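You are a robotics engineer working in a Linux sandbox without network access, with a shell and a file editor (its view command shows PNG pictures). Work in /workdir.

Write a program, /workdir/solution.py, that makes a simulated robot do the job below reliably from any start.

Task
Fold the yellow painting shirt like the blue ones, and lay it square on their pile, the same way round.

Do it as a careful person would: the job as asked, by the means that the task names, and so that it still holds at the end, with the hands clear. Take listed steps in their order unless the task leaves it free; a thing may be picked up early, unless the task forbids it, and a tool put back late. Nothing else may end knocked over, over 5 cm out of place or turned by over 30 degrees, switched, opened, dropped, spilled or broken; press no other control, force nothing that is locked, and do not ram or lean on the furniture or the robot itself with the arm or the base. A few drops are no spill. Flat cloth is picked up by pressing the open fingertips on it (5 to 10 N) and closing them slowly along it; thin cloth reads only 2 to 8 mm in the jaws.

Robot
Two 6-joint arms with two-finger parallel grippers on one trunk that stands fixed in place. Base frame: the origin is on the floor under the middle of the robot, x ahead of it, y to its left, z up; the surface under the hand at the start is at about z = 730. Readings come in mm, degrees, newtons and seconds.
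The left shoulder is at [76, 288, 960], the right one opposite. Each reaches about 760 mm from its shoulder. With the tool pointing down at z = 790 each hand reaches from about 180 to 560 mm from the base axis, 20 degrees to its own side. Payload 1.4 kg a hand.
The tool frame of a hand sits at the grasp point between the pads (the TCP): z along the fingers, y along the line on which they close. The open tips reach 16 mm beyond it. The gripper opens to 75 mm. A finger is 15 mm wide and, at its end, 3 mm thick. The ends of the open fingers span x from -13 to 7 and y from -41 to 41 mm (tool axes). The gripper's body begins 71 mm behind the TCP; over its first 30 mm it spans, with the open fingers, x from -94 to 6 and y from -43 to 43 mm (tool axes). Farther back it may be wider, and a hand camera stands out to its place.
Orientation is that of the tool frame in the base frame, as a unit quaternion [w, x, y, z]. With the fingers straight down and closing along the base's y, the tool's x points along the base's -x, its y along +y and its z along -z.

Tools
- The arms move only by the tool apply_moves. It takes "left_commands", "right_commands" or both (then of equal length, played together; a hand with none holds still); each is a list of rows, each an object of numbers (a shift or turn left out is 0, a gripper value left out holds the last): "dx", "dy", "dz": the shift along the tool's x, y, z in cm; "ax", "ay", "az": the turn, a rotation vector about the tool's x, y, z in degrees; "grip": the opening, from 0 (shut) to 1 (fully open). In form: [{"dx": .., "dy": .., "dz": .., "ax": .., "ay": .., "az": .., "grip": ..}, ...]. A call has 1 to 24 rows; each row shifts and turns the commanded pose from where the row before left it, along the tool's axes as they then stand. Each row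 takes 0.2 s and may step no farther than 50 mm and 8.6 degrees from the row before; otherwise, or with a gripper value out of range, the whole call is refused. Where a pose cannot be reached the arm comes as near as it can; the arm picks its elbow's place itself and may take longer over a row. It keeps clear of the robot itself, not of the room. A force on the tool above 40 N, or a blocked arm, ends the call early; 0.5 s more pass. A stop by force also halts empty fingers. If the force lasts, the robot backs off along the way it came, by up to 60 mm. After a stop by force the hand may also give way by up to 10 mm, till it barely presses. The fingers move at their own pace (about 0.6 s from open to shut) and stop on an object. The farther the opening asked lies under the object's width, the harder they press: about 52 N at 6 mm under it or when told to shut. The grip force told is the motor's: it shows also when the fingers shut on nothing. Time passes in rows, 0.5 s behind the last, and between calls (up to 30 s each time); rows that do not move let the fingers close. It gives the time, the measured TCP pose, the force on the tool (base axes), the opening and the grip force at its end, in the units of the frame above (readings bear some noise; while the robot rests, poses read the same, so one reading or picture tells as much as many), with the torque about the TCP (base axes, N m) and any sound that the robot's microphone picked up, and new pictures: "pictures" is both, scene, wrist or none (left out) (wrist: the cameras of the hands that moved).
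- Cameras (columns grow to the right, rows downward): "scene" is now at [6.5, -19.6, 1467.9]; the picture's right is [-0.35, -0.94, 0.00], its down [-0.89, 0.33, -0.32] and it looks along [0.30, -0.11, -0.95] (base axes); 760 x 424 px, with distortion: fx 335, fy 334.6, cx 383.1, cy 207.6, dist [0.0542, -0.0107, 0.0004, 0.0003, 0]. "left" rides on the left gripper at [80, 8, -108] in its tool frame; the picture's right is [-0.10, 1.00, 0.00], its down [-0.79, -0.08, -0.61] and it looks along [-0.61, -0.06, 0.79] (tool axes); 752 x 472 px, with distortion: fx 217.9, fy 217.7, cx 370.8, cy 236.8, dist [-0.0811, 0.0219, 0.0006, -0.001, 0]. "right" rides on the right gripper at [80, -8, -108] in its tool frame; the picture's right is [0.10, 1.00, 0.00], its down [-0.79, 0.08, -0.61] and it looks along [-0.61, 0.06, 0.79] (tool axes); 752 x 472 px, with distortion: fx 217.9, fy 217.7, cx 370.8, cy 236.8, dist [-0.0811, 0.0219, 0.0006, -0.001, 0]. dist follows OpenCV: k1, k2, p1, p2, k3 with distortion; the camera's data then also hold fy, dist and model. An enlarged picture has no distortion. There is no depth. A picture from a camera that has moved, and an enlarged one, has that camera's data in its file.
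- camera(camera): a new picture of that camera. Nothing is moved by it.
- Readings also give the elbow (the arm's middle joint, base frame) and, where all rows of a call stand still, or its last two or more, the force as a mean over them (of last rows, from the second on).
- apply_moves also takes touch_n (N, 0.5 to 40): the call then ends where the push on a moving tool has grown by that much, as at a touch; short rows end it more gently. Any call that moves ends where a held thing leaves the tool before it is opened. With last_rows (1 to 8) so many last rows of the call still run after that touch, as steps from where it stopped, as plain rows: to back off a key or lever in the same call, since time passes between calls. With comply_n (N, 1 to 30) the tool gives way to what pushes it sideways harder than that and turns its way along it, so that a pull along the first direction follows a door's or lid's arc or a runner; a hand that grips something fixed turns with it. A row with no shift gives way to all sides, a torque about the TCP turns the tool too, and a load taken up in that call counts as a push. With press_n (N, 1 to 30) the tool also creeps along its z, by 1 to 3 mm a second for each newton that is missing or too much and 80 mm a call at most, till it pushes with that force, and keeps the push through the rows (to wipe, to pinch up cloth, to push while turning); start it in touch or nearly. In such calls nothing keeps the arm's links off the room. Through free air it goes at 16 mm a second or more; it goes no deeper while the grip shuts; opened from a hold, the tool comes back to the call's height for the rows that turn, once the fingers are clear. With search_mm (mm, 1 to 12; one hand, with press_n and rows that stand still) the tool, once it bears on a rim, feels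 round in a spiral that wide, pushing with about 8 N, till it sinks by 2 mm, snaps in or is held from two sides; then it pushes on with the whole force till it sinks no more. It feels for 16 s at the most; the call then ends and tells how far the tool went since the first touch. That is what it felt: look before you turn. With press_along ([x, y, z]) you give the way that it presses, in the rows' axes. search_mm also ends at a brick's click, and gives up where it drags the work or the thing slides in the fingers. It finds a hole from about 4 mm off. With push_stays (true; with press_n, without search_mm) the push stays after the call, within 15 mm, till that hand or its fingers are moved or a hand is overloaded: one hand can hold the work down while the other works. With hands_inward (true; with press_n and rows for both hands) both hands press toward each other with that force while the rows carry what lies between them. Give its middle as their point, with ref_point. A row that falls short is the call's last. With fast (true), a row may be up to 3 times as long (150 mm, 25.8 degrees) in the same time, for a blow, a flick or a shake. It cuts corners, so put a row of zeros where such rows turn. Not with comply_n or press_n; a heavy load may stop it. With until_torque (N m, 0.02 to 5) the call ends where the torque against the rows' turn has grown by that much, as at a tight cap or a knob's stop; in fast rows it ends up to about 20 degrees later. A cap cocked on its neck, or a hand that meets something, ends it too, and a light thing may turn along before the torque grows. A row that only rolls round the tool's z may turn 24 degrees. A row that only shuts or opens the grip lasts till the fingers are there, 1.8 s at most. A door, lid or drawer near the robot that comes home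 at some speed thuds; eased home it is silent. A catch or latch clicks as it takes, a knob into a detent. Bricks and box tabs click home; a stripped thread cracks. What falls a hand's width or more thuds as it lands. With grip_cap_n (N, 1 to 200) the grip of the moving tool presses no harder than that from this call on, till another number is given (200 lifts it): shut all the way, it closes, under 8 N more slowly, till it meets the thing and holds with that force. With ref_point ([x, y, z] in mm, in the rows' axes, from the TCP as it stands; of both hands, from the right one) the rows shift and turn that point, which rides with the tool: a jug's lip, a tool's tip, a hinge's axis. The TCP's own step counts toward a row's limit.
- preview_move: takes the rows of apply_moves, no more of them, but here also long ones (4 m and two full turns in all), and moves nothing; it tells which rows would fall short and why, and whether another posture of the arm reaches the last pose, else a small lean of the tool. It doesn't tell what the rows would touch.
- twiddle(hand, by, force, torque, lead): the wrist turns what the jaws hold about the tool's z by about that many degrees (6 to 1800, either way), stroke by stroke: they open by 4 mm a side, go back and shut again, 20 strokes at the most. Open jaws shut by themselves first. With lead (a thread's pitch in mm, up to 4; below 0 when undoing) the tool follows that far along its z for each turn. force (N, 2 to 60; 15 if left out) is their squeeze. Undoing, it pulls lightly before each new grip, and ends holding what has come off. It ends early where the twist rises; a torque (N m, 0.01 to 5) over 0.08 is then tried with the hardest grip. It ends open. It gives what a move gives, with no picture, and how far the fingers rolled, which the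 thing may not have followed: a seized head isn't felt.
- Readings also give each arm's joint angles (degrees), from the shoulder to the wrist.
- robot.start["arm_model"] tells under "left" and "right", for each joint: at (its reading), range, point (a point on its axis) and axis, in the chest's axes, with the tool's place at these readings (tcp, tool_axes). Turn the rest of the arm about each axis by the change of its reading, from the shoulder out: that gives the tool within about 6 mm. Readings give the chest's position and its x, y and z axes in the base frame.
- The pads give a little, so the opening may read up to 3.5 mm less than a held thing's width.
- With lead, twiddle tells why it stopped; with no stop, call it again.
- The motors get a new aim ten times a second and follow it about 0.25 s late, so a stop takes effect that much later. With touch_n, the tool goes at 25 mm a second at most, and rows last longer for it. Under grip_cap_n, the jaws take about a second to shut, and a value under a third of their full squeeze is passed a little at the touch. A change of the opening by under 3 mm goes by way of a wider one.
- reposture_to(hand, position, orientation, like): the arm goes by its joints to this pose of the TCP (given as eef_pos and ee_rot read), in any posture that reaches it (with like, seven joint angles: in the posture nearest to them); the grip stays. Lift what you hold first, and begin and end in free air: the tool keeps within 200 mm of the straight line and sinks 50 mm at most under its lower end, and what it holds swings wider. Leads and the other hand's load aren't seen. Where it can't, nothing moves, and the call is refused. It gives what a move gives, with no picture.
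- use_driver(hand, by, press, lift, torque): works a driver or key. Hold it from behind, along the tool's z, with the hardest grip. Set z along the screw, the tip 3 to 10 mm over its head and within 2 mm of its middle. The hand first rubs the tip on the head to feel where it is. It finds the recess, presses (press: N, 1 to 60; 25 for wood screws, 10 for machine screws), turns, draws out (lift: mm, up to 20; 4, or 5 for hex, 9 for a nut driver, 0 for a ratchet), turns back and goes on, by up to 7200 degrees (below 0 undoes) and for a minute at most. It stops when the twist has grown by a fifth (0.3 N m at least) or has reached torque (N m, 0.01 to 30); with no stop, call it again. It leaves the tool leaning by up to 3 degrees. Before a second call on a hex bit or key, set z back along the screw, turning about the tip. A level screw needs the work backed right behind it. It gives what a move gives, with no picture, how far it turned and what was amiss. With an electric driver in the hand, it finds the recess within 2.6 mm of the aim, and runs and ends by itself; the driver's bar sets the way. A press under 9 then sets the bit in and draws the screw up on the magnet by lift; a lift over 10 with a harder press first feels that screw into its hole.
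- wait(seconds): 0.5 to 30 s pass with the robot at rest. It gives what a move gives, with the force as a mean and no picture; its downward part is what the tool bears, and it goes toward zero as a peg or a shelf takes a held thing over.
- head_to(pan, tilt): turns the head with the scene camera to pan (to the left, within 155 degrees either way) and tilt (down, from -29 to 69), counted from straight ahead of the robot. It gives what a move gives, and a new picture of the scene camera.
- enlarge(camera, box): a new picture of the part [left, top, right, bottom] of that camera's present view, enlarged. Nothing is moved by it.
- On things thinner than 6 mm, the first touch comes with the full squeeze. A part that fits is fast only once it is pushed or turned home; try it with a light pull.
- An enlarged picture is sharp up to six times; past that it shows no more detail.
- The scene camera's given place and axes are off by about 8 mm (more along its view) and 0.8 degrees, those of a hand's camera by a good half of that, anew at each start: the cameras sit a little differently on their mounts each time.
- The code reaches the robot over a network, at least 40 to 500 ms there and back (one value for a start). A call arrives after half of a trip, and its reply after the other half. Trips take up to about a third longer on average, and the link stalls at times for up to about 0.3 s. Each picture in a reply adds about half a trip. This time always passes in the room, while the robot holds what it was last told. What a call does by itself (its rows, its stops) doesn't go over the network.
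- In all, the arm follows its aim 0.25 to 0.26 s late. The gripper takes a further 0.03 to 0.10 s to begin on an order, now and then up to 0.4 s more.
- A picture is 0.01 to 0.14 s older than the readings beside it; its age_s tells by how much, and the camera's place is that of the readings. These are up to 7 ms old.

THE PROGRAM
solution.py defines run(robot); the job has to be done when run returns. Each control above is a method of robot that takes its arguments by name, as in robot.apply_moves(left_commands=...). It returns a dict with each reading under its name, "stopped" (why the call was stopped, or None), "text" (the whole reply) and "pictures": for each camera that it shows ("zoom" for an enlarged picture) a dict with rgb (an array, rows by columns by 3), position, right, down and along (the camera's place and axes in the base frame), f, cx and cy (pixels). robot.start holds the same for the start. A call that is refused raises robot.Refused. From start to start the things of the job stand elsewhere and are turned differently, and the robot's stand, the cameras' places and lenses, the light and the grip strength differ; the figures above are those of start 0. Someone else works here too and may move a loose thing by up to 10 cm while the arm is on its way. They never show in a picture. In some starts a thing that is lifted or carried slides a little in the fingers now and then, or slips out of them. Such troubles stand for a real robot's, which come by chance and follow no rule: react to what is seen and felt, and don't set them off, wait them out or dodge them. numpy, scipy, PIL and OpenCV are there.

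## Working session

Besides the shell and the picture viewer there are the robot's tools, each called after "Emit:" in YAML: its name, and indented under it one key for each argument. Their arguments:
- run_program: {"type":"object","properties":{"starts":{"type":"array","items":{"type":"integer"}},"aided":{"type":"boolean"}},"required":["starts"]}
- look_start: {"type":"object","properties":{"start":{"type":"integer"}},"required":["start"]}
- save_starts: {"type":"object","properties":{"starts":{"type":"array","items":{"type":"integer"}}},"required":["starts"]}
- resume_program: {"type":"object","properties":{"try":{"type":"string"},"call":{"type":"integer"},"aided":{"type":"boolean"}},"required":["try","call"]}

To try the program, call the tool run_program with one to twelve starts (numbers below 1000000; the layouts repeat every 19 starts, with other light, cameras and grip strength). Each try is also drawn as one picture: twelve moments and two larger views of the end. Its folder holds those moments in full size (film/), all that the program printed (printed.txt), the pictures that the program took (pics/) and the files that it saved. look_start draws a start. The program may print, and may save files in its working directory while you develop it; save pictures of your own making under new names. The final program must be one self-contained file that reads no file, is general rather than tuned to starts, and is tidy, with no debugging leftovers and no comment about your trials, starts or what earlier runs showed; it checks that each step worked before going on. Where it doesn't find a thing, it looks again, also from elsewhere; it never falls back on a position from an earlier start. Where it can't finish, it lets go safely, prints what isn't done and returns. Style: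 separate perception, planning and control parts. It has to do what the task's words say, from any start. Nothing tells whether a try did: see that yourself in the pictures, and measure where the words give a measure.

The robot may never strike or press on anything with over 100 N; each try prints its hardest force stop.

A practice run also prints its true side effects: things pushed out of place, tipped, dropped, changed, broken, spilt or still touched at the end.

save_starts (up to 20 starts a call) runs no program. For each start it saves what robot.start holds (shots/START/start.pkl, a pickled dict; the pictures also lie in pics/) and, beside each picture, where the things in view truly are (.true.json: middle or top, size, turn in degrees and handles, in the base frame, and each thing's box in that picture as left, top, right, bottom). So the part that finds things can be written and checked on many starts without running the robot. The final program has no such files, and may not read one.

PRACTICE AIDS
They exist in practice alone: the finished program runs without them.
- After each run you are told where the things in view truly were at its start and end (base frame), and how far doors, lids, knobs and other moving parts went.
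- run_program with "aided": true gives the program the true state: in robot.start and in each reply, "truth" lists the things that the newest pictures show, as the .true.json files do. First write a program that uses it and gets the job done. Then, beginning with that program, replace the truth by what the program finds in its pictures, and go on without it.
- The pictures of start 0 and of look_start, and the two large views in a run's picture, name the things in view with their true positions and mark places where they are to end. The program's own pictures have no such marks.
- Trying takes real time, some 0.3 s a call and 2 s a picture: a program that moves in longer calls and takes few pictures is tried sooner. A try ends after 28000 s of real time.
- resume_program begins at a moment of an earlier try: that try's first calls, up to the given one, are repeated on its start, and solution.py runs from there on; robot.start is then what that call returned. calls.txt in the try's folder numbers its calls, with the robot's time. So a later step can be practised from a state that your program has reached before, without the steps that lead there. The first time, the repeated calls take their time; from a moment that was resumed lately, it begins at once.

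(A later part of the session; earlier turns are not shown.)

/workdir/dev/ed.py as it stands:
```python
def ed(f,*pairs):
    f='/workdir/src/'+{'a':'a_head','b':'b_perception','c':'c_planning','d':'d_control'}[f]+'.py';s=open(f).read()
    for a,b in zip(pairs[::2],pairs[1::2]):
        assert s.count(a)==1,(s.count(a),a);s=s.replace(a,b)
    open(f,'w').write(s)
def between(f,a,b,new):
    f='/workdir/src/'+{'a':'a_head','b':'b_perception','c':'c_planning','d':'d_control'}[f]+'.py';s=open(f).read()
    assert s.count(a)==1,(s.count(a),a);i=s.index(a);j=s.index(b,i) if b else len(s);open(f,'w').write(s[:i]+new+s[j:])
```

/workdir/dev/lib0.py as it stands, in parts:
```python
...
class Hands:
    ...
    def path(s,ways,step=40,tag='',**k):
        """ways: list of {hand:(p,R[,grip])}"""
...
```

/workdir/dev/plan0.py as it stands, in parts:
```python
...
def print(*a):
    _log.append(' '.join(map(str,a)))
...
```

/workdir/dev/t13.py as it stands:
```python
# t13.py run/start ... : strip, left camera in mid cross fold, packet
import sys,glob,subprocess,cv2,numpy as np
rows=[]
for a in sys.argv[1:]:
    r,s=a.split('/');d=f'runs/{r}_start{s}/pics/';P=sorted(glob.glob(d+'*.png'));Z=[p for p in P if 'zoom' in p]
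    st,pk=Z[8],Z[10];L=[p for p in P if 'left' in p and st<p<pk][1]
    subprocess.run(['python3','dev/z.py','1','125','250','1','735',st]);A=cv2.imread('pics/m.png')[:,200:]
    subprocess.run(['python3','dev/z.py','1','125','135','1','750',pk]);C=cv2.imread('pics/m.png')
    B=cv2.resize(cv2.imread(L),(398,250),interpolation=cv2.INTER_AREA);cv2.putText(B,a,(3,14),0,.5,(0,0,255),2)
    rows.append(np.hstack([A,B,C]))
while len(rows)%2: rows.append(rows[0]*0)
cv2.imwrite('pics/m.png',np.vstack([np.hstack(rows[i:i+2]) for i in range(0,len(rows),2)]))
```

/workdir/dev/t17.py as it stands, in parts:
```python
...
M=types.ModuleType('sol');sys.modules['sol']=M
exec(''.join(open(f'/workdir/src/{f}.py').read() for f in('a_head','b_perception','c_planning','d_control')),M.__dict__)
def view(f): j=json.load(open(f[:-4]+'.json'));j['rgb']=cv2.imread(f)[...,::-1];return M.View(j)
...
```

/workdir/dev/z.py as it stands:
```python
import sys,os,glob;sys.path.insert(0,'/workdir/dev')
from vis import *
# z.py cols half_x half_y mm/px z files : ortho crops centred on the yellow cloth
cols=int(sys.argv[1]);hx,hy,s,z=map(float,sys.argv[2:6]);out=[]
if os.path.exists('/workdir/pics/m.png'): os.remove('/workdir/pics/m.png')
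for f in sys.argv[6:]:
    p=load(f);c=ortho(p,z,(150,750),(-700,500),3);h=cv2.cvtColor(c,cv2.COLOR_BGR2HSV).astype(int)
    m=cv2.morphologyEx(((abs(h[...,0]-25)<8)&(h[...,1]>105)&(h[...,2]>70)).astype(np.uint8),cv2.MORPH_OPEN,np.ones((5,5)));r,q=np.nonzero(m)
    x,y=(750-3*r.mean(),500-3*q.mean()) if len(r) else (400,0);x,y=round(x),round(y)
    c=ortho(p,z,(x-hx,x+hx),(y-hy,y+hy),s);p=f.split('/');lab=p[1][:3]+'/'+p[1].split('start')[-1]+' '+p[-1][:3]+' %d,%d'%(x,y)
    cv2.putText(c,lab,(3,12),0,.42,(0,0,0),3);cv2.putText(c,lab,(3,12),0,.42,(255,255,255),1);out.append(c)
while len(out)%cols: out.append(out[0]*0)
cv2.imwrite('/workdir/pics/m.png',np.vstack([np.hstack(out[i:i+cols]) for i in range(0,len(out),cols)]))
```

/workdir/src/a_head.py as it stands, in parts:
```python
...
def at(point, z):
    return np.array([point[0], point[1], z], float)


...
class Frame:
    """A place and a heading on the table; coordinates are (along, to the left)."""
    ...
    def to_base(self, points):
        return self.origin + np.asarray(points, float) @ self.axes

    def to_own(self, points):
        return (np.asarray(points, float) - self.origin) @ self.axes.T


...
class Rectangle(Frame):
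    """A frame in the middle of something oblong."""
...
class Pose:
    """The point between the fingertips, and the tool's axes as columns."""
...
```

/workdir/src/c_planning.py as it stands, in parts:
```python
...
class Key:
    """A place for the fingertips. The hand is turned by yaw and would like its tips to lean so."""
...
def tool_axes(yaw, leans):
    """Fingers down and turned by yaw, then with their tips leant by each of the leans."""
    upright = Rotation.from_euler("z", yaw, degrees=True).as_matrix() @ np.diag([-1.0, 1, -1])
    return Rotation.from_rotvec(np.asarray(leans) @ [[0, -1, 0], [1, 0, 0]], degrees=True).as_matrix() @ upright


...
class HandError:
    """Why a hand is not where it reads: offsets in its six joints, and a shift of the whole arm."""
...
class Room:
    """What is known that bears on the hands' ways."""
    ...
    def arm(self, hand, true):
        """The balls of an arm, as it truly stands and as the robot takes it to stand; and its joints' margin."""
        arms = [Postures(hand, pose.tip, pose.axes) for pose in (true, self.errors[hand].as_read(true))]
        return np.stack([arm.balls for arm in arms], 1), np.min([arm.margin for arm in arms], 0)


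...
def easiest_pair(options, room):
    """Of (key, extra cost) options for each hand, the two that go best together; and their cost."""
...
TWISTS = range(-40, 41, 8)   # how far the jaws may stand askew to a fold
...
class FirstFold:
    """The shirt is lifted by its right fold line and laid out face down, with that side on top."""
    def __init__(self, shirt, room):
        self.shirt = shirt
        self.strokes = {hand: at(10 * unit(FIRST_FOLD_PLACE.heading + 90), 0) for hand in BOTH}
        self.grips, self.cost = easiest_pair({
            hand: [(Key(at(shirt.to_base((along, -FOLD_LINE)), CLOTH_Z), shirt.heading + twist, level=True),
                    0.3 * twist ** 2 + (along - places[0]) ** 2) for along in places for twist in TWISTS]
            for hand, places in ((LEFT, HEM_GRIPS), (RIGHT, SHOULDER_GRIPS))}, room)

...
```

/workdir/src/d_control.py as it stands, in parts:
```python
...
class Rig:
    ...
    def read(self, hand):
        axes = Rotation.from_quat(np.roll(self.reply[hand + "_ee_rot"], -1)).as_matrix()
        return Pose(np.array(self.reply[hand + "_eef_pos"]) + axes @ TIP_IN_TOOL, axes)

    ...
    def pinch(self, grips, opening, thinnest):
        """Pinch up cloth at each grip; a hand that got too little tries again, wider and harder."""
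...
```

View /workdir/pics/m3.png

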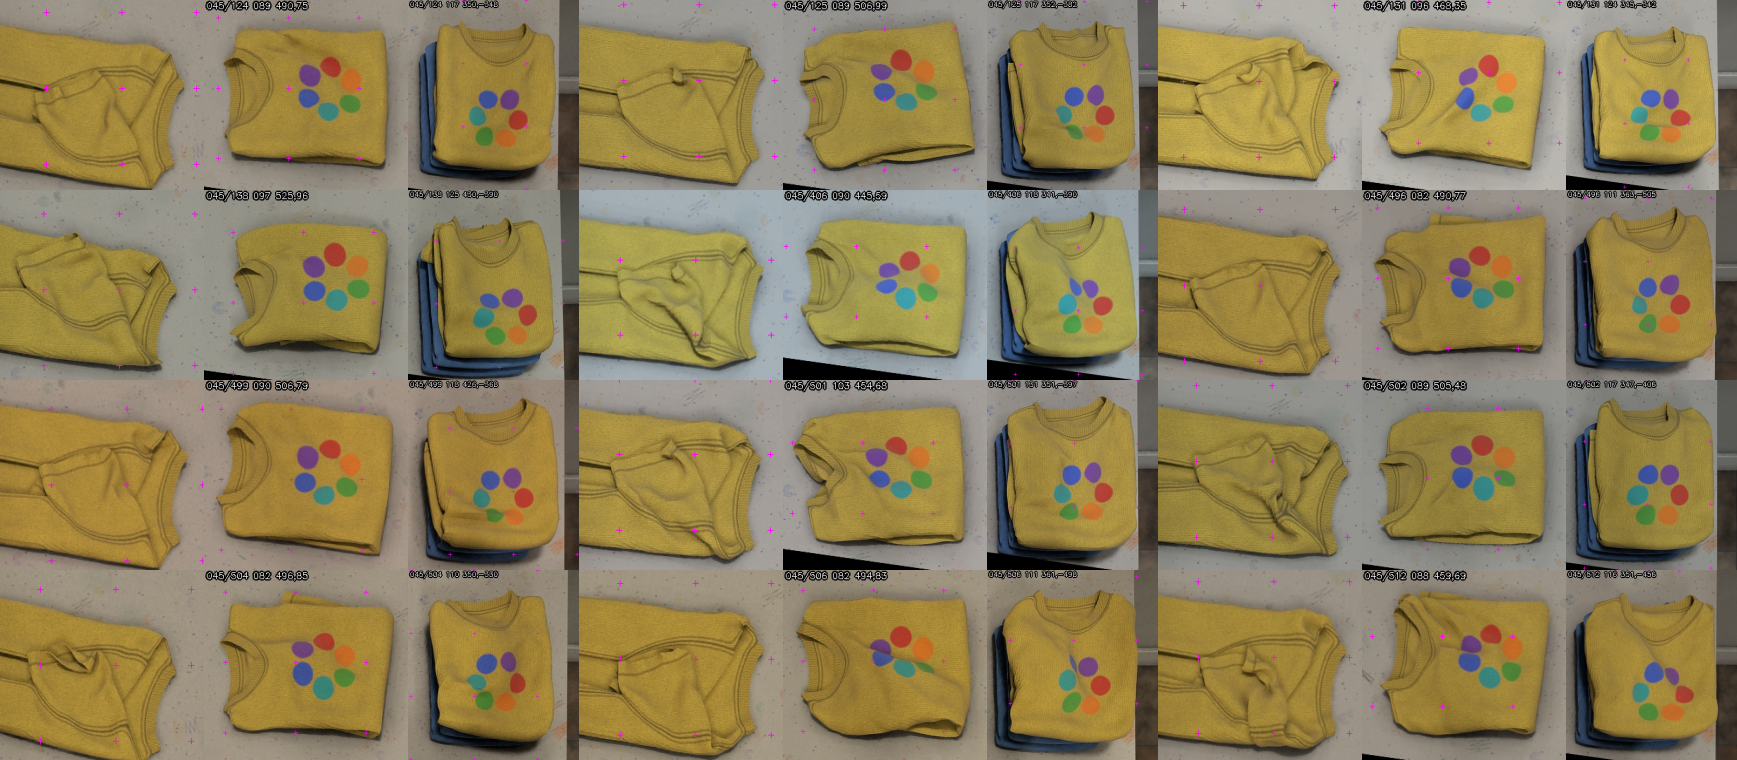

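```bash
cd /workdir && sed -n '1,/SURVEY.*a strip$/p' runs/045_start138/log.txt | cut -c1-170 | grep -v "^_STATE" | tail -62; cat dev/st.py; python3 dev/z.py 4 215 270 1.4 735 $(python3 dev/st.py 045 h)
```

```text
     camera_shift [-1.   5.8 -0.5]
     locate_hand [3.  8.  3.1] [-0.  -3.7  1.6] q1.00
     camera_shift [-1.4 -1.7  1.9]
     locate_hand [10.8  1.3  3.7] [-1.2  0.   2.2] q1.00
9 20s travel/park | l [271. 359. 980.] F[-4. -2. -3.] w75.0 | r [ 158. -538.  985.] F[-2.  6. -4.] w75.0
     fit_cut [261.   90.2] h6.9 s1.000 q1.00
     recognise_shirt ('open', 160180)
SURVEY 11 open
     fit_cut [260.5  82.9] h6.9 s1.000 q1.00
     recognise_shirt ('open', 160283)
12 29s travel/take | l [306.  -5. 820.] F[-8.  3.  1.] w39.9 | r [626.  30. 820.] F[-8. -5.  2.] w39.9
     locate_hand [ 8.1 -5.7 -0.9] [ 0.8 -0.2 -0.3] q0.88
     locate_hand [-2.3  2.7 -4.4] [ 0.3  0.4 -0. ] q1.00
15 32s touch/pinch | l [300.  -1. 776.] F[-1.  1.  0.] w39.9 | r [632.  28. 776.] F[-15.  -9.   3.] w39.9
16 34s touch/pinch | l [298.  -1. 754.] F[-3.  3.  4.] w39.9 | r [634.  34. 757.] F[-0. -0.  4.] w39.9
     miss [-0.4 -0.1  3. ] [2.4 4.1 6.6] elbow 90.8 43.9
17 35s shut/pinch | l [298.  -1. 754.] F[ 0. -0.  5.] w39.9 | r [635.  34. 756.] F[-4. -3.  7.] w39.9
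18 37s shut/pinch | l [299.  -1. 754.] F[0. 0. 5.] w2.4 | r [636.  34. 756.] F[9. 5. 4.] w3.6
19 38s shut/pinch | l [299.  -1. 761.] F[ 0.  1. -2.] w2.4 | r [633.  32. 761.] F[12.  7. -4.] w3.6
20 40s pinch/take | l [298.  -0. 762.] F[-0. -0. -1.] w40.2
21 41s touch/pinch | l [300.  -1. 776.] F[-1.  2.  2.] w45.3
22 43s touch/pinch | l [300.  -1. 754.] F[-5.  3.  6.] w45.3
     miss [ 1.2 -0.5  2.8] elbow 89.8
23 44s shut/pinch | l [300.  -0. 754.] F[-1.  0.  7.] w45.3
24 46s shut/pinch | l [299.  -1. 754.] F[-2.  2.  5.] w4.5
25 47s shut/pinch | l [300.  -2. 762.] F[ 2. -0. -3.] w4.5
26 55s carry/fold_first_side | l [ 243.  255. 1106.] F[ 0. -2. -2.] w3.9 | r [ 199. -104. 1122.] F[-1. -1. -4.] w3.3
27 62s carry/fold_first_side | l [599. 202. 761.] F[-7.  1.  2.] w3.6 | r [ 559. -136.  771.] F[ 1.  1. -0.] w3.3
HELD 29
30 65s let_go/fold_first_side | l [609. 203. 754.] F[-10.   2.   2.] w27.6 | r [ 566. -140.  764.] F[ 3.  0. -2.] w28.2
31 67s let_go/fold_first_side | l [609. 204. 854.] F[-1.  0. -2.] w27.6 | r [ 561. -141.  871.] F[ 8.  2. -1.] w28.2
32 73s travel/park | l [275. 360. 982.] F[-2. -2. -3.] w27.6 | r [ 148. -540.  981.] F[-1.  4. -3.] w28.2
     fit_cut [562.7 227.6] h-100.6 s0.921 q0.64
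     recognise_shirt ('folded on one side', 102604)
SURVEY 34 folded on one side
35 81s travel/take | l [463. 214. 821.] F[-10.   3.   1.] w39.6 | r [284. -18. 821.] F[-2. -2.  0.] w40.2
     locate_hand [ 1.1  4.9 -0.2] [-0.2 -0.1  1. ] q0.78
     locate_hand [ 0.4 -4.  -1.9] [-0.9  0.3  0.3] q0.98
38 84s touch/pinch | l [463. 211. 771.] F[-3.  1.  2.] w39.6 | r [286. -12. 777.] F[ 0. -0.  2.] w40.2
39 86s touch/pinch | l [462. 209. 749.] F[-1.  1.  5.] w39.6 | r [282. -13. 750.] F[-1. -2.  4.] w40.2
     miss [ 0.6 -0.6  3.7] [-1.2 -0.5  0.1] elbow 91.6 101.0
40 87s shut/pinch | l [462. 209. 749.] F[ 1. -0.  5.] w39.6 | r [282. -13. 750.] F[2. 1. 6.] w40.2
41 89s shut/pinch | l [464. 208. 749.] F[ 0. -0.  5.] w4.2 | r [281. -14. 750.] F[-2. -2.  5.] w3.3
42 90s shut/pinch | l [462. 209. 755.] F[-4.  2. -0.] w4.2 | r [282. -14. 758.] F[-0.  0. -4.] w3.0
43 92s pinch/take | r [282. -13. 759.] F[ 1.  2. -0.] w40.2
44 93s touch/pinch | r [286. -10. 775.] F[ 3.  4. -1.] w45.0
45 95s touch/pinch | r [282. -14. 750.] F[2. 6. 2.] w45.0
     miss [-1.6 -2.   0. ] elbow 101.3
46 96s shut/pinch | r [281. -14. 749.] F[2. 4. 6.] w45.0
47 98s shut/pinch | r [281. -15. 750.] F[-1.  0.  6.] w3.0
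48 99s shut/pinch | r [282. -16. 759.] F[ 1.  2. -3.] w3.0
49 104s carry/fold_second_side | l [460. 209. 763.] F[-7.  2.  2.] w4.2 | r [481. -59. 774.] F[0. 1. 0.] w3.0
     side_edges [-14.1   5.3]
     side_edges [-120.5   24. ]
51 106s carry/fold_second_side | l [462. 209. 763.] F[-3.  1.  2.] w4.2 | r [481. -60. 774.] F[ 1. -0.  1.] w3.0
HELD 53
54 109s let_go/fold_second_side | l [511. 197. 761.] F[-8.  2.  2.] w28.2 | r [544. -74. 766.] F[-3. -1.  1.] w27.9
55 111s let_go/fold_second_side | l [516. 198. 857.] F[ 8. -2. -1.] w28.2 | r [538. -99. 871.] F[8. 2. 0.] w27.9
56 119s travel/park | l [272. 356. 981.] F[-0. -2.  0.] w28.2 | r [ 143. -538.  982.] F[-0.  4. -2.] w27.9
     fit_rectangle Y [501.5  34.7] h-101.9 402x149
     recognise_shirt ('a strip', 58910)
SURVEY 58 a strip
# st.py RUN stage(s) [starts] : the survey pictures at which the shirt was recognised at that stage
import sys,glob,re,os
run,stages=sys.argv[1],sys.argv[2];N={'o':'open','h':'folded on one side','s':'a strip','p':"folded",'e':'on the pile'}
for c in stages:
  for d in ([f'runs/{run}_start{s}' for s in sys.argv[3:]] or sorted(glob.glob(f'runs/{run}_start*'))):
    Z=sorted(glob.glob(d+'/pics/*zoom.png'));calls=[l for l in open(d+'/calls.txt')];en=[int(l.split()[0].rstrip(':.')) for l in calls if 'enlarge' in l];hit=None
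    for l in open(d+'/log.txt'):
        m=re.match(r'SURVEY (\d+) (.*)',l)
        if m and m[2]==N[c]: hit=int(m[1])
    if hit in en: print(Z[en.index(hit)])
    elif c=='e': print(Z[-1])
```

View /workdir/pics/m.png

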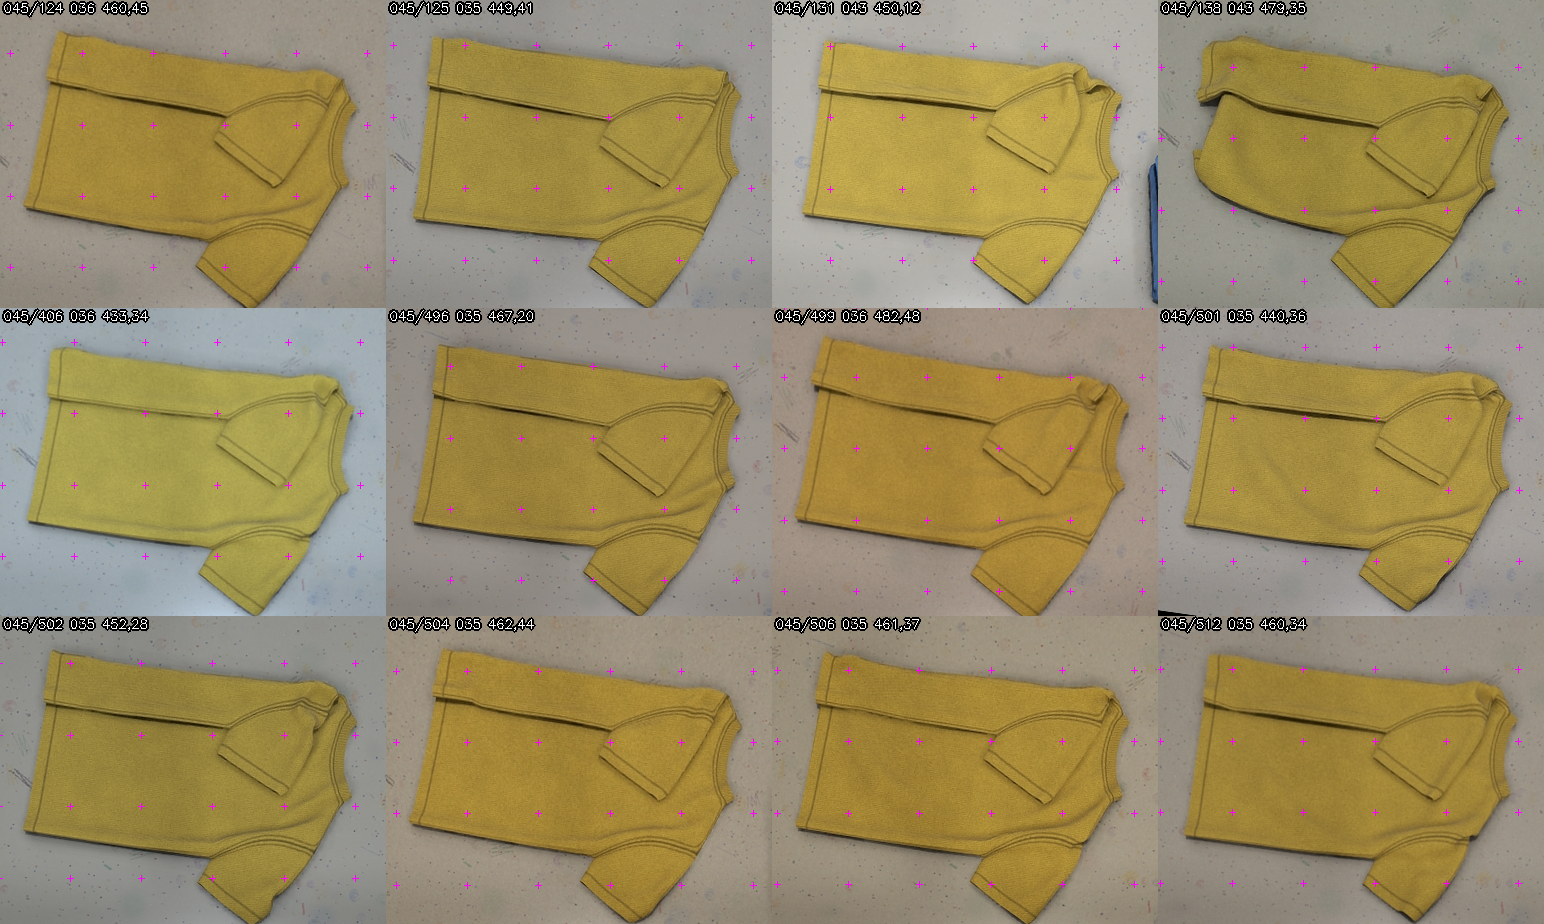

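```bash
cd /workdir && cat > dev/t21.py <<'E'
import sys,glob,re,numpy as np
R=[]
for d in sorted(sum([glob.glob(f'runs/{r}_*') for r in sys.argv[1:]],[])):
    try:
        t=open(d+'/log.txt').read();v=t[:t.index('carry/fold_first_side')]
        wl=re.findall(r'shut/pinch \| l .*?w([\d.]+)',v)[2::3];wr=re.findall(r'shut/pinch.*\| r .*?w([\d.]+)',v)[2::3]
        w=re.findall(r'carry/fold_first_side \| l.*?w([\d.]+).*?w([\d.]+)',t)[-1]
        f=re.search(r'fit_cut \[(.*?)\] h(\S+) s(\S+) q(\S+)\n.*one side\', (\d+)',t);m=re.findall(r'miss (\[.*?\])',v)
        R.append((float(f[4]),d[5:8]+'/'+d[-3:],'lay',re.search(r'layout (\d+)',t)[1],'s',f[3],'h',f[2],f[1],f[5],wl,wr,w,m[0]))
    except Exception as x: print(d,x)
R.sort()
for r in R[:14]: print(*r)
print(len(R));print('retried left:')
for r in R:
    if len(r[10])>1: print(*r)
print('layout 5:')
for r in R:
    if r[3] in('5','16'): print(*r)
E
python3 dev/t21.py 025 026 027 028 032 037 038 039 040 045
```

```text
0.64 045/138 lay 5 s 0.921 h -100.6 562.7 227.6 102604 ['2.4', '4.5'] ['3.6'] ('3.6', '3.3') [-0.4 -0.1  3. ]
0.65 038/501 lay 7 s 0.948 h -96.3 537.7 251.3 108008 ['4.3'] ['2.6'] ('3.8', '2.4') [-1.2 -1.1  5.6]
0.69 037/002 lay 14 s 0.947 h -93.7 517.5 230.4 112561 ['2.6'] ['3.4'] ('1.8', '3.1') [-0.7  0.6  3.1]
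0.69 038/508 lay 14 s 0.946 h -102.9 577.1 242.9 105412 ['2.0', '3.0'] ['3.3'] ('2.6', '3.0') [-1.  -0.3  2.3]
0.77 026/122 lay 8 s 0.977 h -98.7 540.5 245.3 113909 ['4.3'] ['4.0'] ('4.0', '3.6') [-0.4 -0.2  2.2]
0.78 025/110 lay 15 s 0.983 h -96.1 536.5 251.1 117279 ['3.6'] ['3.4'] ('3.4', '3.1') [-0.9 -0.6  5.9]
0.79 039/497 lay 3 s 0.975 h -98.1 542.  242.4 115654 ['4.0'] ['3.3'] ('3.6', '3.1') [-1.1 -0.8  4.5]
0.8 026/119 lay 5 s 0.975 h -94.2 523.2 236.  114972 ['3.0'] ['3.3'] ('2.6', '3.3') [ 0.  -0.1  3.1]
0.83 032/407 lay 8 s 0.970 h -98.0 537.3 247.4 113767 ['4.2'] ['3.4'] ('3.8', '3.4') [-0.2 -1.3  2.2]
0.83 039/512 lay 18 s 0.971 h -96.6 536.3 248.2 113215 ['4.0'] ['2.9'] ('3.6', '2.9') [0.  0.1 4. ]
0.84 040/506 lay 12 s 0.964 h -97.5 538.7 247.  112911 ['3.4'] ['3.4'] ('3.1', '3.1') [0.8 0.1 3.9]
0.85 026/112 lay 17 s 0.982 h -98.1 535.1 232.1 116150 ['3.8'] ['3.2'] ('3.8', '3.2') [-0.7 -0.2  4.8]
0.85 027/128 lay 14 s 0.976 h -97.7 534.7 243.1 114980 ['4.2'] ['3.6'] ('3.6', '3.2') [-1.5  1.1  4.9]
0.85 027/150 lay 17 s 0.975 h -97.8 536.6 233.  114671 ['4.2'] ['3.4'] ('3.8', '3.1') [-0.9 -0.9  6.5]
120
retried left:
0.64 045/138 lay 5 s 0.921 h -100.6 562.7 227.6 102604 ['2.4', '4.5'] ['3.6'] ('3.6', '3.3') [-0.4 -0.1  3. ]
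0.69 038/508 lay 14 s 0.946 h -102.9 577.1 242.9 105412 ['2.0', '3.0'] ['3.3'] ('2.6', '3.0') [-1.  -0.3  2.3]
layout 5:
0.64 045/138 lay 5 s 0.921 h -100.6 562.7 227.6 102604 ['2.4', '4.5'] ['3.6'] ('3.6', '3.3') [-0.4 -0.1  3. ]
0.8 026/119 lay 5 s 0.975 h -94.2 523.2 236.  114972 ['3.0'] ['3.3'] ('2.6', '3.3') [ 0.  -0.1  3.1]
0.86 028/157 lay 5 s 0.975 h -97.7 541.6 237.1 114965 ['3.3'] ['3.3'] ('3.0', '3.0') [-1.7 -0.1  2.8]
0.86 040/138 lay 5 s 0.978 h -97.1 542.9 238.7 115028 ['3.3'] ['3.6'] ('3.0', '3.3') [-0.6 -0.2  4.3]
0.86 045/499 lay 5 s 0.978 h -98.7 545.1 238.8 115885 ['3.2'] ['3.2'] ('2.8', '3.2') [0.8 0.9 1.5]
0.88 032/404 lay 5 s 0.972 h -97.1 538.6 239.  114899 ['3.4'] ['3.5'] ('2.9', '3.4') [ 0.5 -0.   4. ]
0.89 027/138 lay 5 s 0.975 h -96.5 537.4 238.  115356 ['3.0'] ['3.6'] ('2.4', '3.3') [-1.1 -0.3  3. ]
0.89 037/157 lay 5 s 0.975 h -98.3 545.8 237.1 115685 ['3.3'] ['3.3'] ('3.0', '3.3') [-1.1 -0.2  2.5]
0.9 025/100 lay 5 s 0.980 h -97.0 536.4 238.2 116355 ['4.1'] ['3.4'] ('3.8', '3.2') [ 0.6 -0.9  2.5]
0.9 025/111 lay 16 s 0.991 h -99.2 542.2 251.9 118766 ['3.9'] ['3.9'] ('3.9', '3.5') [ 0.8 -1.5  3.8]
0.9 037/214 lay 5 s 0.975 h -97.5 543.1 237.  115258 ['3.4'] ['3.4'] ('3.1', '3.1') [ 0.8 -0.2  4.5]
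0.91 037/404 lay 5 s 0.980 h -98.7 542.2 244.2 116181 ['3.6'] ['3.6'] ('3.2', '3.5') [ 1.  -1.3  4.5]
0.92 038/499 lay 5 s 0.970 h -97.8 542.5 242.8 113974 ['3.0'] ['3.5'] ('2.8', '3.2') [0.5 0.2 2.7]
0.93 027/130 lay 16 s 0.986 h -98.4 538.1 249.9 117933 ['4.1'] ['3.7'] ('4.1', '3.3') [ 0.6 -1.3  4.4]
0.93 039/499 lay 5 s 0.978 h -98.7 541.7 243.  115647 ['3.2'] ['3.5'] ('2.8', '3.0') [0.6 0.5 1.9]
0.93 040/499 lay 5 s 0.981 h -98.8 545.2 243.7 116268 ['3.2'] ['3.5'] ('3.0', '3.2') [ 0.4 -0.3  3.3]
```

```bash
cd /workdir && cat > dev/t22.py <<'E'
import sys,types,glob,re,json,pickle,cv2,numpy as np
np.set_printoptions(precision=0,suppress=True,linewidth=250)
M=types.ModuleType('sol');sys.modules['sol']=M
exec(''.join(open(f'/workdir/src/{f}.py').read() for f in('a_head','b_perception','c_planning','d_control')),M.__dict__)
R={}
for d in sorted(sum([glob.glob(f'runs/{r}_*') for r in sys.argv[1:]],[])):
    t=open(d+'/log.txt').read();v=t[:t.index('carry/fold_first_side')]
    wl=re.findall(r'shut/pinch \| l .*?w([\d.]+)',v)[2];wr=re.findall(r'shut/pinch.*\| r .*?w([\d.]+)',v)[2]
    f=re.findall(r'fit_cut \[(.*?)\] h(\S+)',v)[-1];lay=int(re.search(r'layout (\d+)',t)[1])
    R.setdefault(lay,[]).append((wl,wr,f))
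for lay in sorted(R):
    f=R[lay][-1][2];fr=M.Frame(np.array(f[0].split(),float),float(f[1]));p=M.FirstFold(fr,M.Room({h:M.HandError(h) for h in M.BOTH},M.Rectangle(np.array([350,-480.]),0,215,180)))
    print(lay,fr.origin,fr.heading,*['| %s tw%d lean%s'%(fr.to_own(k.tip[:2])[:1],k.yaw-fr.heading,k.lean) for k in p.grips.values()],'L',*[r[0] for r in R[lay]],'R',*[r[1] for r in R[lay]])
E
python3 dev/t22.py 025 026 027 028 032 037 038 039 040 045
python3 dev/z.py 4 215 270 1.2 735 $(python3 dev/st.py 045 h 138) $(python3 dev/st.py 038 h 501 508) runs/037_start2002/pics/$(ls runs/037_start2002/pics | grep zoom | sed -n 7p)
```

```text
0 [180. -94.] 3.1 | [26.] tw32 lean[-29. -21.] | [399.] tw0 lean[20.  1.] L 2.9 3.8 3.4 R 3.8 3.6 3.5
1 [169.  96.] -2.9 | [46.] tw24 lean[-34. -13.] | [399.] tw24 lean[26. 10.] L 3.5 3.6 3.6 4.2 R 3.2 3.4 3.2 3.0
2 [238.   8.] -7.7 | [26.] tw8 lean[-20.  -0.] | [399.] tw8 lean[28.  0.] L 4.1 4.0 4.2 4.0 2.9 2.9 2.8 2.8 R 3.4 3.4 3.4 3.1 3.3 3.3 3.4 3.3
3 [262.  10.] -0.6 | [26.] tw24 lean[-15.  -6.] | [389.] tw16 lean[35. 10.] L 2.8 4.2 4.0 4.0 4.0 4.0 4.0 R 3.5 3.4 3.5 3.6 3.5 3.4 3.3
4 [204. -10.] 2.6 | [26.] tw16 lean[-27.  -9.] | [399.] tw0 lean[28.  1.] L 4.1 4.3 4.1 4.2 R 3.7 3.4 3.3 3.5
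5 [260.  86.] 5.7 | [26.] tw32 lean[-13. -10.] | [379.] tw24 lean[38. 22.] L 4.1 3.0 3.0 3.3 3.4 3.3 3.4 3.6 3.0 3.2 3.3 3.2 2.4 3.2 R 3.4 3.3 3.6 3.3 3.5 3.3 3.4 3.6 3.5 3.5 3.6 3.5 3.6 3.2
6 [206. -22.] -7.7 | [26.] tw24 lean[-31.  -9.] | [399.] tw8 lean[20.  0.] L 3.2 4.1 4.2 4.1 3.9 R 4.3 4.1 3.0 3.5 3.9
7 [206.  66.] 3.9 | [26.] tw15 lean[-26. -10.] | [389.] tw8 lean[35.  7.] L 2.9 4.2 4.0 4.0 4.0 4.3 4.3 4.0 4.2 3.6 4.5 R 3.8 3.6 3.2 3.5 2.8 2.6 1.9 3.2 3.5 2.8 3.4
8 [233.  47.] 1.7 | [26.] tw16 lean[-15.  -5.] | [389.] tw16 lean[34. 11.] L 4.2 4.3 3.2 4.2 4.0 4.0 4.2 4.2 R 3.3 4.0 3.6 3.4 3.6 3.2 3.0 3.2
9 [186. 106.] -3.4 | [26.] tw16 lean[-35.  -8.] | [399.] tw24 lean[30. 11.] L 4.6 4.5 3.7 3.8 4.4 4.4 R 3.5 3.0 3.3 3.8 3.4 3.4
10 [215. 136.] -10.2 | [26.] tw16 lean[-32.  -3.] | [399.] tw16 lean[32.  3.] L 4.2 4.3 3.8 4.3 4.1 4.1 4.3 4.1 4.3 4.1 R 4.1 4.0 2.9 3.4 3.7 3.7 4.0 4.1 4.0 3.7
11 [212.  54.] -3.6 | [26.] tw8 lean[-28.  -2.] | [399.] tw0 lean[32. -2.] L 4.1 4.1 4.3 4.0 4.1 4.1 R 3.3 3.5 4.0 4.0 3.5 3.8
12 [218. -96.] 10.1 | [26.] tw32 lean[-15. -13.] | [399.] tw8 lean[30. 10.] L 3.7 3.6 3.4 3.4 3.4 3.4 R 3.2 3.2 3.4 3.4 3.4 3.4
13 [182. 186.] -2.4 | [36.] tw16 lean[-35.  -8.] | [399.] tw24 lean[37. 15.] L 3.1 3.2 4.2 4.2 R 3.4 3.8 3.5 3.6
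14 [229.  24.] 8.5 | [26.] tw32 lean[-18. -16.] | [389.] tw16 lean[36. 17.] L 4.0 4.2 4.0 2.6 2.0 3.3 R 3.7 3.6 3.2 3.4 3.3 3.3
15 [180.  39.] -1.3 | [26.] tw0 lean[-36.   1.] | [399.] tw-8 lean[28. -5.] L 3.6 3.6 R 3.4 3.4
16 [278.  88.] -10.0 | [26.] tw0 lean[-8.  1.] | [399.] tw16 lean[40.  4.] L 3.9 4.1 R 3.9 3.7
17 [228. 170.] -3.3 | [26.] tw16 lean[-23.  -5.] | [379.] tw32 lean[35. 19.] L 3.8 4.0 4.2 3.9 4.0 4.0 4.0 4.2 R 3.2 2.9 3.4 3.1 3.0 3.3 2.7 2.5
18 [257.  48.] -5.5 | [26.] tw8 lean[-12.  -1.] | [399.] tw16 lean[35.  7.] L 4.0 4.1 4.0 4.0 4.0 4.0 R 3.4 3.2 2.9 2.9 2.9 2.9ls: cannot access 'runs/037_start2002/pics': No such file or directory
Traceback (most recent call last):
  File "/workdir/dev/z.py", line 7, in <module>
    p=load(f);c=ortho(p,z,(150,750),(-700,500),3);h=cv2.cvtColor(c,cv2.COLOR_BGR2HSV).astype(int)
  File "/workdir/dev/vis.py", line 3, in load
    c=json.load(open(f[:-4]+'.json'));c={k:np.array(v) if isinstance(v,list) else v for k,v in c.items()};c['rgb']=cv2.imread(f)[...,::-1].copy();return c
                ~~~~^^^^^^^^^^^^^^^^
FileNotFoundError: [Errno 2] No such file or directory: 'runs/037_start2002/p.json'
```

View /workdir/pics/m.png

```text
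The path /workdir/pics/m.png does not exist. Please provide a valid path.
```

```bash
cd /workdir && python3 dev/z.py 4 215 270 1.2 735 $(python3 dev/st.py 045 h 138) $(python3 dev/st.py 038 h 501 508) $(python3 dev/st.py 037 h 1002); cp pics/m.png pics/a.png
python3 - <<'E'
import glob,cv2,numpy as np
A=cv2.imread('/workdir/pics/a.png');out=[]
for a in('045/138','038/501','038/508','037/1002'):
    r,s=a.split('/');P=sorted(glob.glob(f'/workdir/runs/{r}_start{s}/pics/*left.png'));out.append(cv2.resize(cv2.imread(P[2]),(A.shape[1]//4,282),interpolation=cv2.INTER_AREA))
cv2.imwrite('/workdir/pics/m.png',np.vstack([A,np.hstack(out)]))
E
cat > dev/t23.py <<'E'
import sys,types,numpy as np
np.set_printoptions(precision=0,suppress=True,linewidth=250)
M=types.ModuleType('sol');sys.modules['sol']=M
exec(''.join(open(f'/workdir/src/{f}.py').read() for f in('a_head','b_perception','c_planning','d_control')),M.__dict__)
for lay,o,h in((0,(180,-94),3.1),(5,(260,86),5.7),(12,(218,-96),10.1),(14,(229,24),8.5),(3,(262,10),-.6)):
    fr=M.Frame(np.array(o,float),h);room=M.Room({h:M.HandError(h) for h in M.BOTH},M.Rectangle(np.array([350,-480.]),0,215,180))
    for tl in(8,16,24,32):
        g,c=M.easiest_pair({hand:[(M.Key(M.at(fr.to_base((a,-96)),732),h+t,level=True),(hand=='right')*.3*t*t+(a-p[0])**2) for a in p for t in([tl] if hand=='left' else M.TWISTS)] for hand,p in(('left',M.HEM_GRIPS),('right',M.SHOULDER_GRIPS))},room)
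        B=[room.arm(k,M.Pose(q.tip,M.tool_axes(q.yaw,q.lean)))[0][0,0] for k,q in g.items()]
        gap=(M.cdist(*B)-np.add.outer(M.RADII,M.RADII));
        print(lay,'cost %d gap %d'%(c,gap.min()),np.unravel_index(gap.argmin(),gap.shape),*['| %s tw%d lean%s'%(fr.to_own(k.tip[:2])[:1],k.yaw-fr.heading+.01,k.lean) for k in g.values()])
E
python3 dev/t23.py | sed 's/np.int64//g'
```

```text
0 cost 17879 gap 35 ((13), (10)) | [36.] tw8 lean[-24.  -5.] | [399.] tw8 lean[24.  5.]
0 cost 5737 gap 42 ((13), (10)) | [26.] tw16 lean[-26.  -9.] | [399.] tw0 lean[20.  1.]
0 cost 544 gap 35 ((14), (7)) | [26.] tw24 lean[-32. -16.] | [399.] tw0 lean[20.  1.]
0 cost 340 gap 48 ((14), (7)) | [26.] tw32 lean[-29. -21.] | [399.] tw0 lean[20.  1.]
5 cost 5962 gap 30 ((15), (11)) | [26.] tw8 lean[-4. -1.] | [379.] tw40 lean[34. 34.]
5 cost 5096 gap 24 ((15), (11)) | [26.] tw16 lean[-4. -1.] | [379.] tw32 lean[35. 27.]
5 cost 4000 gap 31 ((15), (13)) | [26.] tw24 lean[-31. -18.] | [379.] tw24 lean[38. 22.]
5 cost 3696 gap 33 ((15), (12)) | [26.] tw32 lean[-13. -10.] | [379.] tw24 lean[38. 22.]
12 cost 15040 gap 25 ((13), (11)) | [26.] tw8 lean[-15.  -5.] | [379.] tw40 lean[26. 31.]
12 cost 4168 gap 30 ((13), (10)) | [26.] tw16 lean[-14.  -7.] | [389.] tw32 lean[30. 27.]
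12 cost 757 gap 33 ((13), (10)) | [26.] tw24 lean[-17. -11.] | [399.] tw16 lean[32. 16.]
12 cost 304 gap 35 ((13), (10)) | [26.] tw32 lean[-15. -13.] | [399.] tw8 lean[30. 10.]
14 cost 1356 gap 33 ((13), (12)) | [26.] tw8 lean[-27.  -8.] | [389.] tw40 lean[27. 30.]
14 cost 1052 gap 36 ((15), (13)) | [26.] tw16 lean[-33. -15.] | [389.] tw32 lean[30. 26.]
14 cost 844 gap 37 ((15), (12)) | [26.] tw24 lean[-13.  -9.] | [389.] tw32 lean[30. 26.]
14 cost 667 gap 35 ((15), (12)) | [26.] tw32 lean[-18. -16.] | [389.] tw16 lean[36. 17.]
3 cost 879 gap 33 ((15), (12)) | [26.] tw8 lean[-16.  -2.] | [389.] tw32 lean[31. 19.]
3 cost 661 gap 33 ((15), (12)) | [26.] tw16 lean[-23.  -6.] | [389.] tw16 lean[35. 10.]
3 cost 552 gap 34 ((15), (12)) | [26.] tw24 lean[-15.  -6.] | [389.] tw16 lean[35. 10.]
3 cost 480 gap 34 ((15), (11)) | [26.] tw32 lean[-7. -4.] | [399.] tw16 lean[39. 11.]
```

View /workdir/pics/m.png

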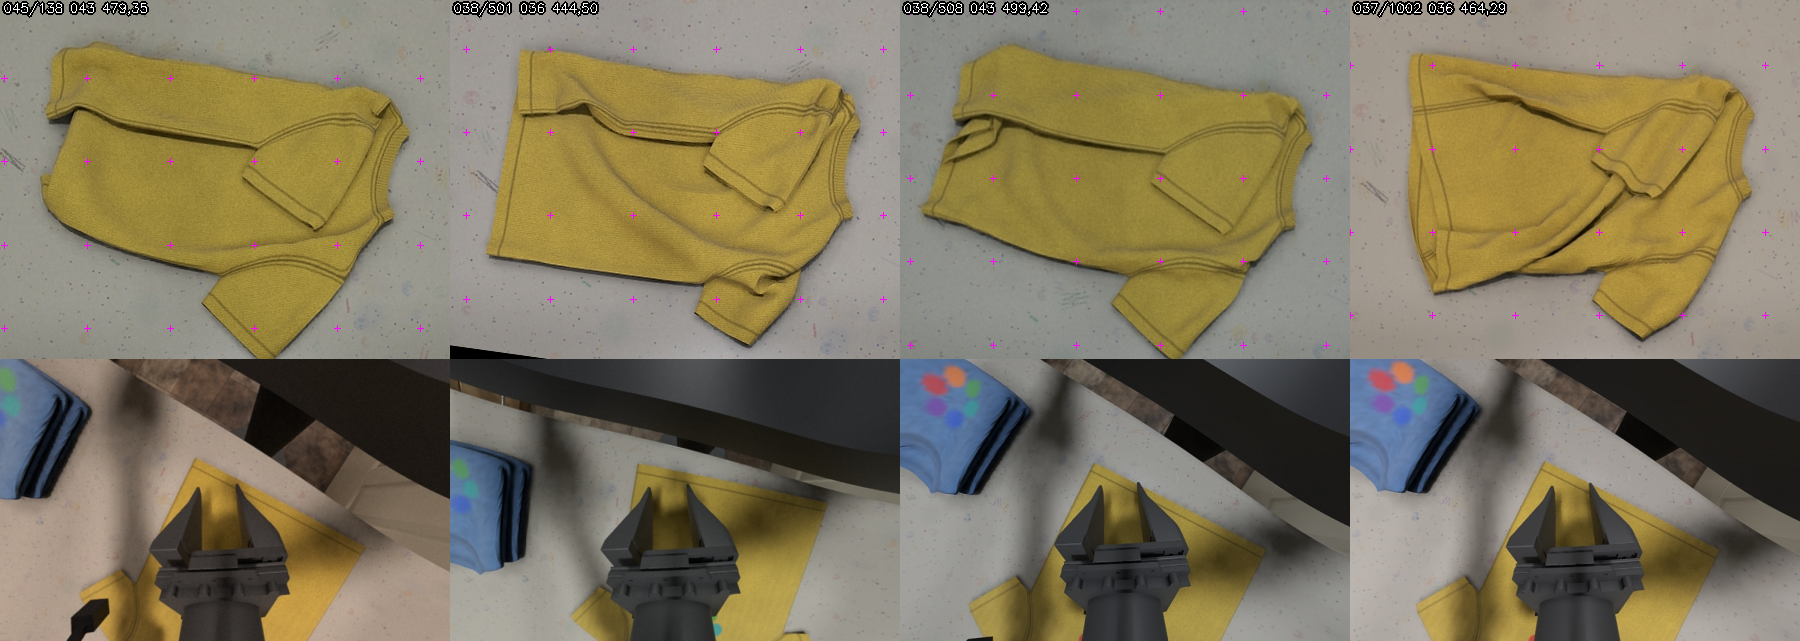

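```bash
cd /workdir && python3 - <<'E'
import sys;sys.path.insert(0,'dev')
from ed import ed
ed('c','0.3 * twist ** 2 + (along - places[0]) ** 2) for along in places for twist in TWISTS]','(twist / 5.7) ** 4 + (along - places[0]) ** 2) for along in places for twist in TWISTS]')
s=open('dev/t22.py').read()
s=s.replace("    print(lay,","    room=M.Room({h:M.HandError(h) for h in M.BOTH});A=[room.arm(k,M.Pose(q.tip,M.tool_axes(q.yaw,q.lean))) for k,q in p.grips.items()];gap=(M.cdist(*[a[0][0,0] for a in A])-np.add.outer(M.RADII,M.RADII)).min()\n    print(lay,'gap %d margins %d %d'%(gap,A[0][1][0],A[1][1][0]),").replace(",'L',*[r[0] for r in R[lay]],'R',*[r[1] for r in R[lay]]","").replace("k.yaw-fr.heading","round(k.yaw-fr.heading)")
open('dev/t24.py','w').write(s)
E
python3 dev/t24.py 025 026 027 028 045; python3 dev/t13.py 045/506 045/512 045/406 045/125 045/496 045/502
```

```text
0 gap 35 margins 9 15 [179. -94.] 3.3 | [26.] tw24 lean[-32. -17.] | [399.] tw0 lean[20.  1.]
1 gap 31 margins 11 11 [177.  99.] -4.6 | [36.] tw-16 lean[-34.  13.] | [399.] tw0 lean[28. -2.]
2 gap 40 margins 12 12 [238.   8.] -7.7 | [26.] tw8 lean[-20.  -0.] | [399.] tw8 lean[28.  0.]
3 gap 34 margins 12 11 [259.   9.] -0.5 | [26.] tw16 lean[-23.  -6.] | [389.] tw16 lean[35. 10.]
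4 gap 43 margins 19 10 [205.  -9.] 3.3 | [26.] tw16 lean[-26.  -9.] | [399.] tw8 lean[27.  5.]
5 gap 24 margins 34 4 [260.  86.] 5.7 | [26.] tw24 lean[-3. -2.] | [379.] tw24 lean[38. 22.]
6 gap 39 margins 14 12 [209. -23.] -7.0 | [26.] tw24 lean[-31.  -9.] | [399.] tw8 lean[20.  0.]
7 gap 35 margins 29 12 [206.  66.] 3.9 | [26.] tw16 lean[-26. -10.] | [389.] tw8 lean[35.  7.]
8 gap 33 margins 27 11 [233.  47.] 1.7 | [26.] tw16 lean[-15.  -5.] | [389.] tw16 lean[34. 11.]
9 gap 35 margins 34 14 [184. 105.] -2.9 | [36.] tw24 lean[-34. -13.] | [399.] tw16 lean[31.  7.]
10 gap 34 margins 31 12 [215. 136.] -10.2 | [26.] tw16 lean[-32.  -3.] | [399.] tw16 lean[32.  3.]
11 gap 37 margins 21 12 [212.  54.] -3.6 | [26.] tw8 lean[-28.  -2.] | [399.] tw0 lean[32. -2.]
12 gap 33 margins 8 19 [218. -96.] 10.1 | [26.] tw24 lean[-17. -11.] | [399.] tw16 lean[32. 16.]
13 gap 34 margins 38 10 [183. 188.] -2.6 | [36.] tw16 lean[-35.  -8.] | [399.] tw24 lean[37. 15.]
14 gap 33 margins 27 10 [227.  28.] 7.9 | [26.] tw24 lean[-24. -15.] | [399.] tw16 lean[37. 16.]
15 gap 34 margins 15 13 [180.  39.] -1.3 | [26.] tw0 lean[-36.   1.] | [399.] tw-8 lean[28. -5.]
16 gap 35 margins 26 11 [278.  88.] -10.0 | [26.] tw0 lean[-8.  1.] | [399.] tw16 lean[40.  4.]
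17 gap 32 margins 35 8 [228. 170.] -3.3 | [26.] tw16 lean[-27.  -6.] | [379.] tw24 lean[37. 14.]
18 gap 38 margins 22 11 [257.  48.] -5.5 | [26.] tw8 lean[-12.  -1.] | [399.] tw16 lean[35.  7.]
```

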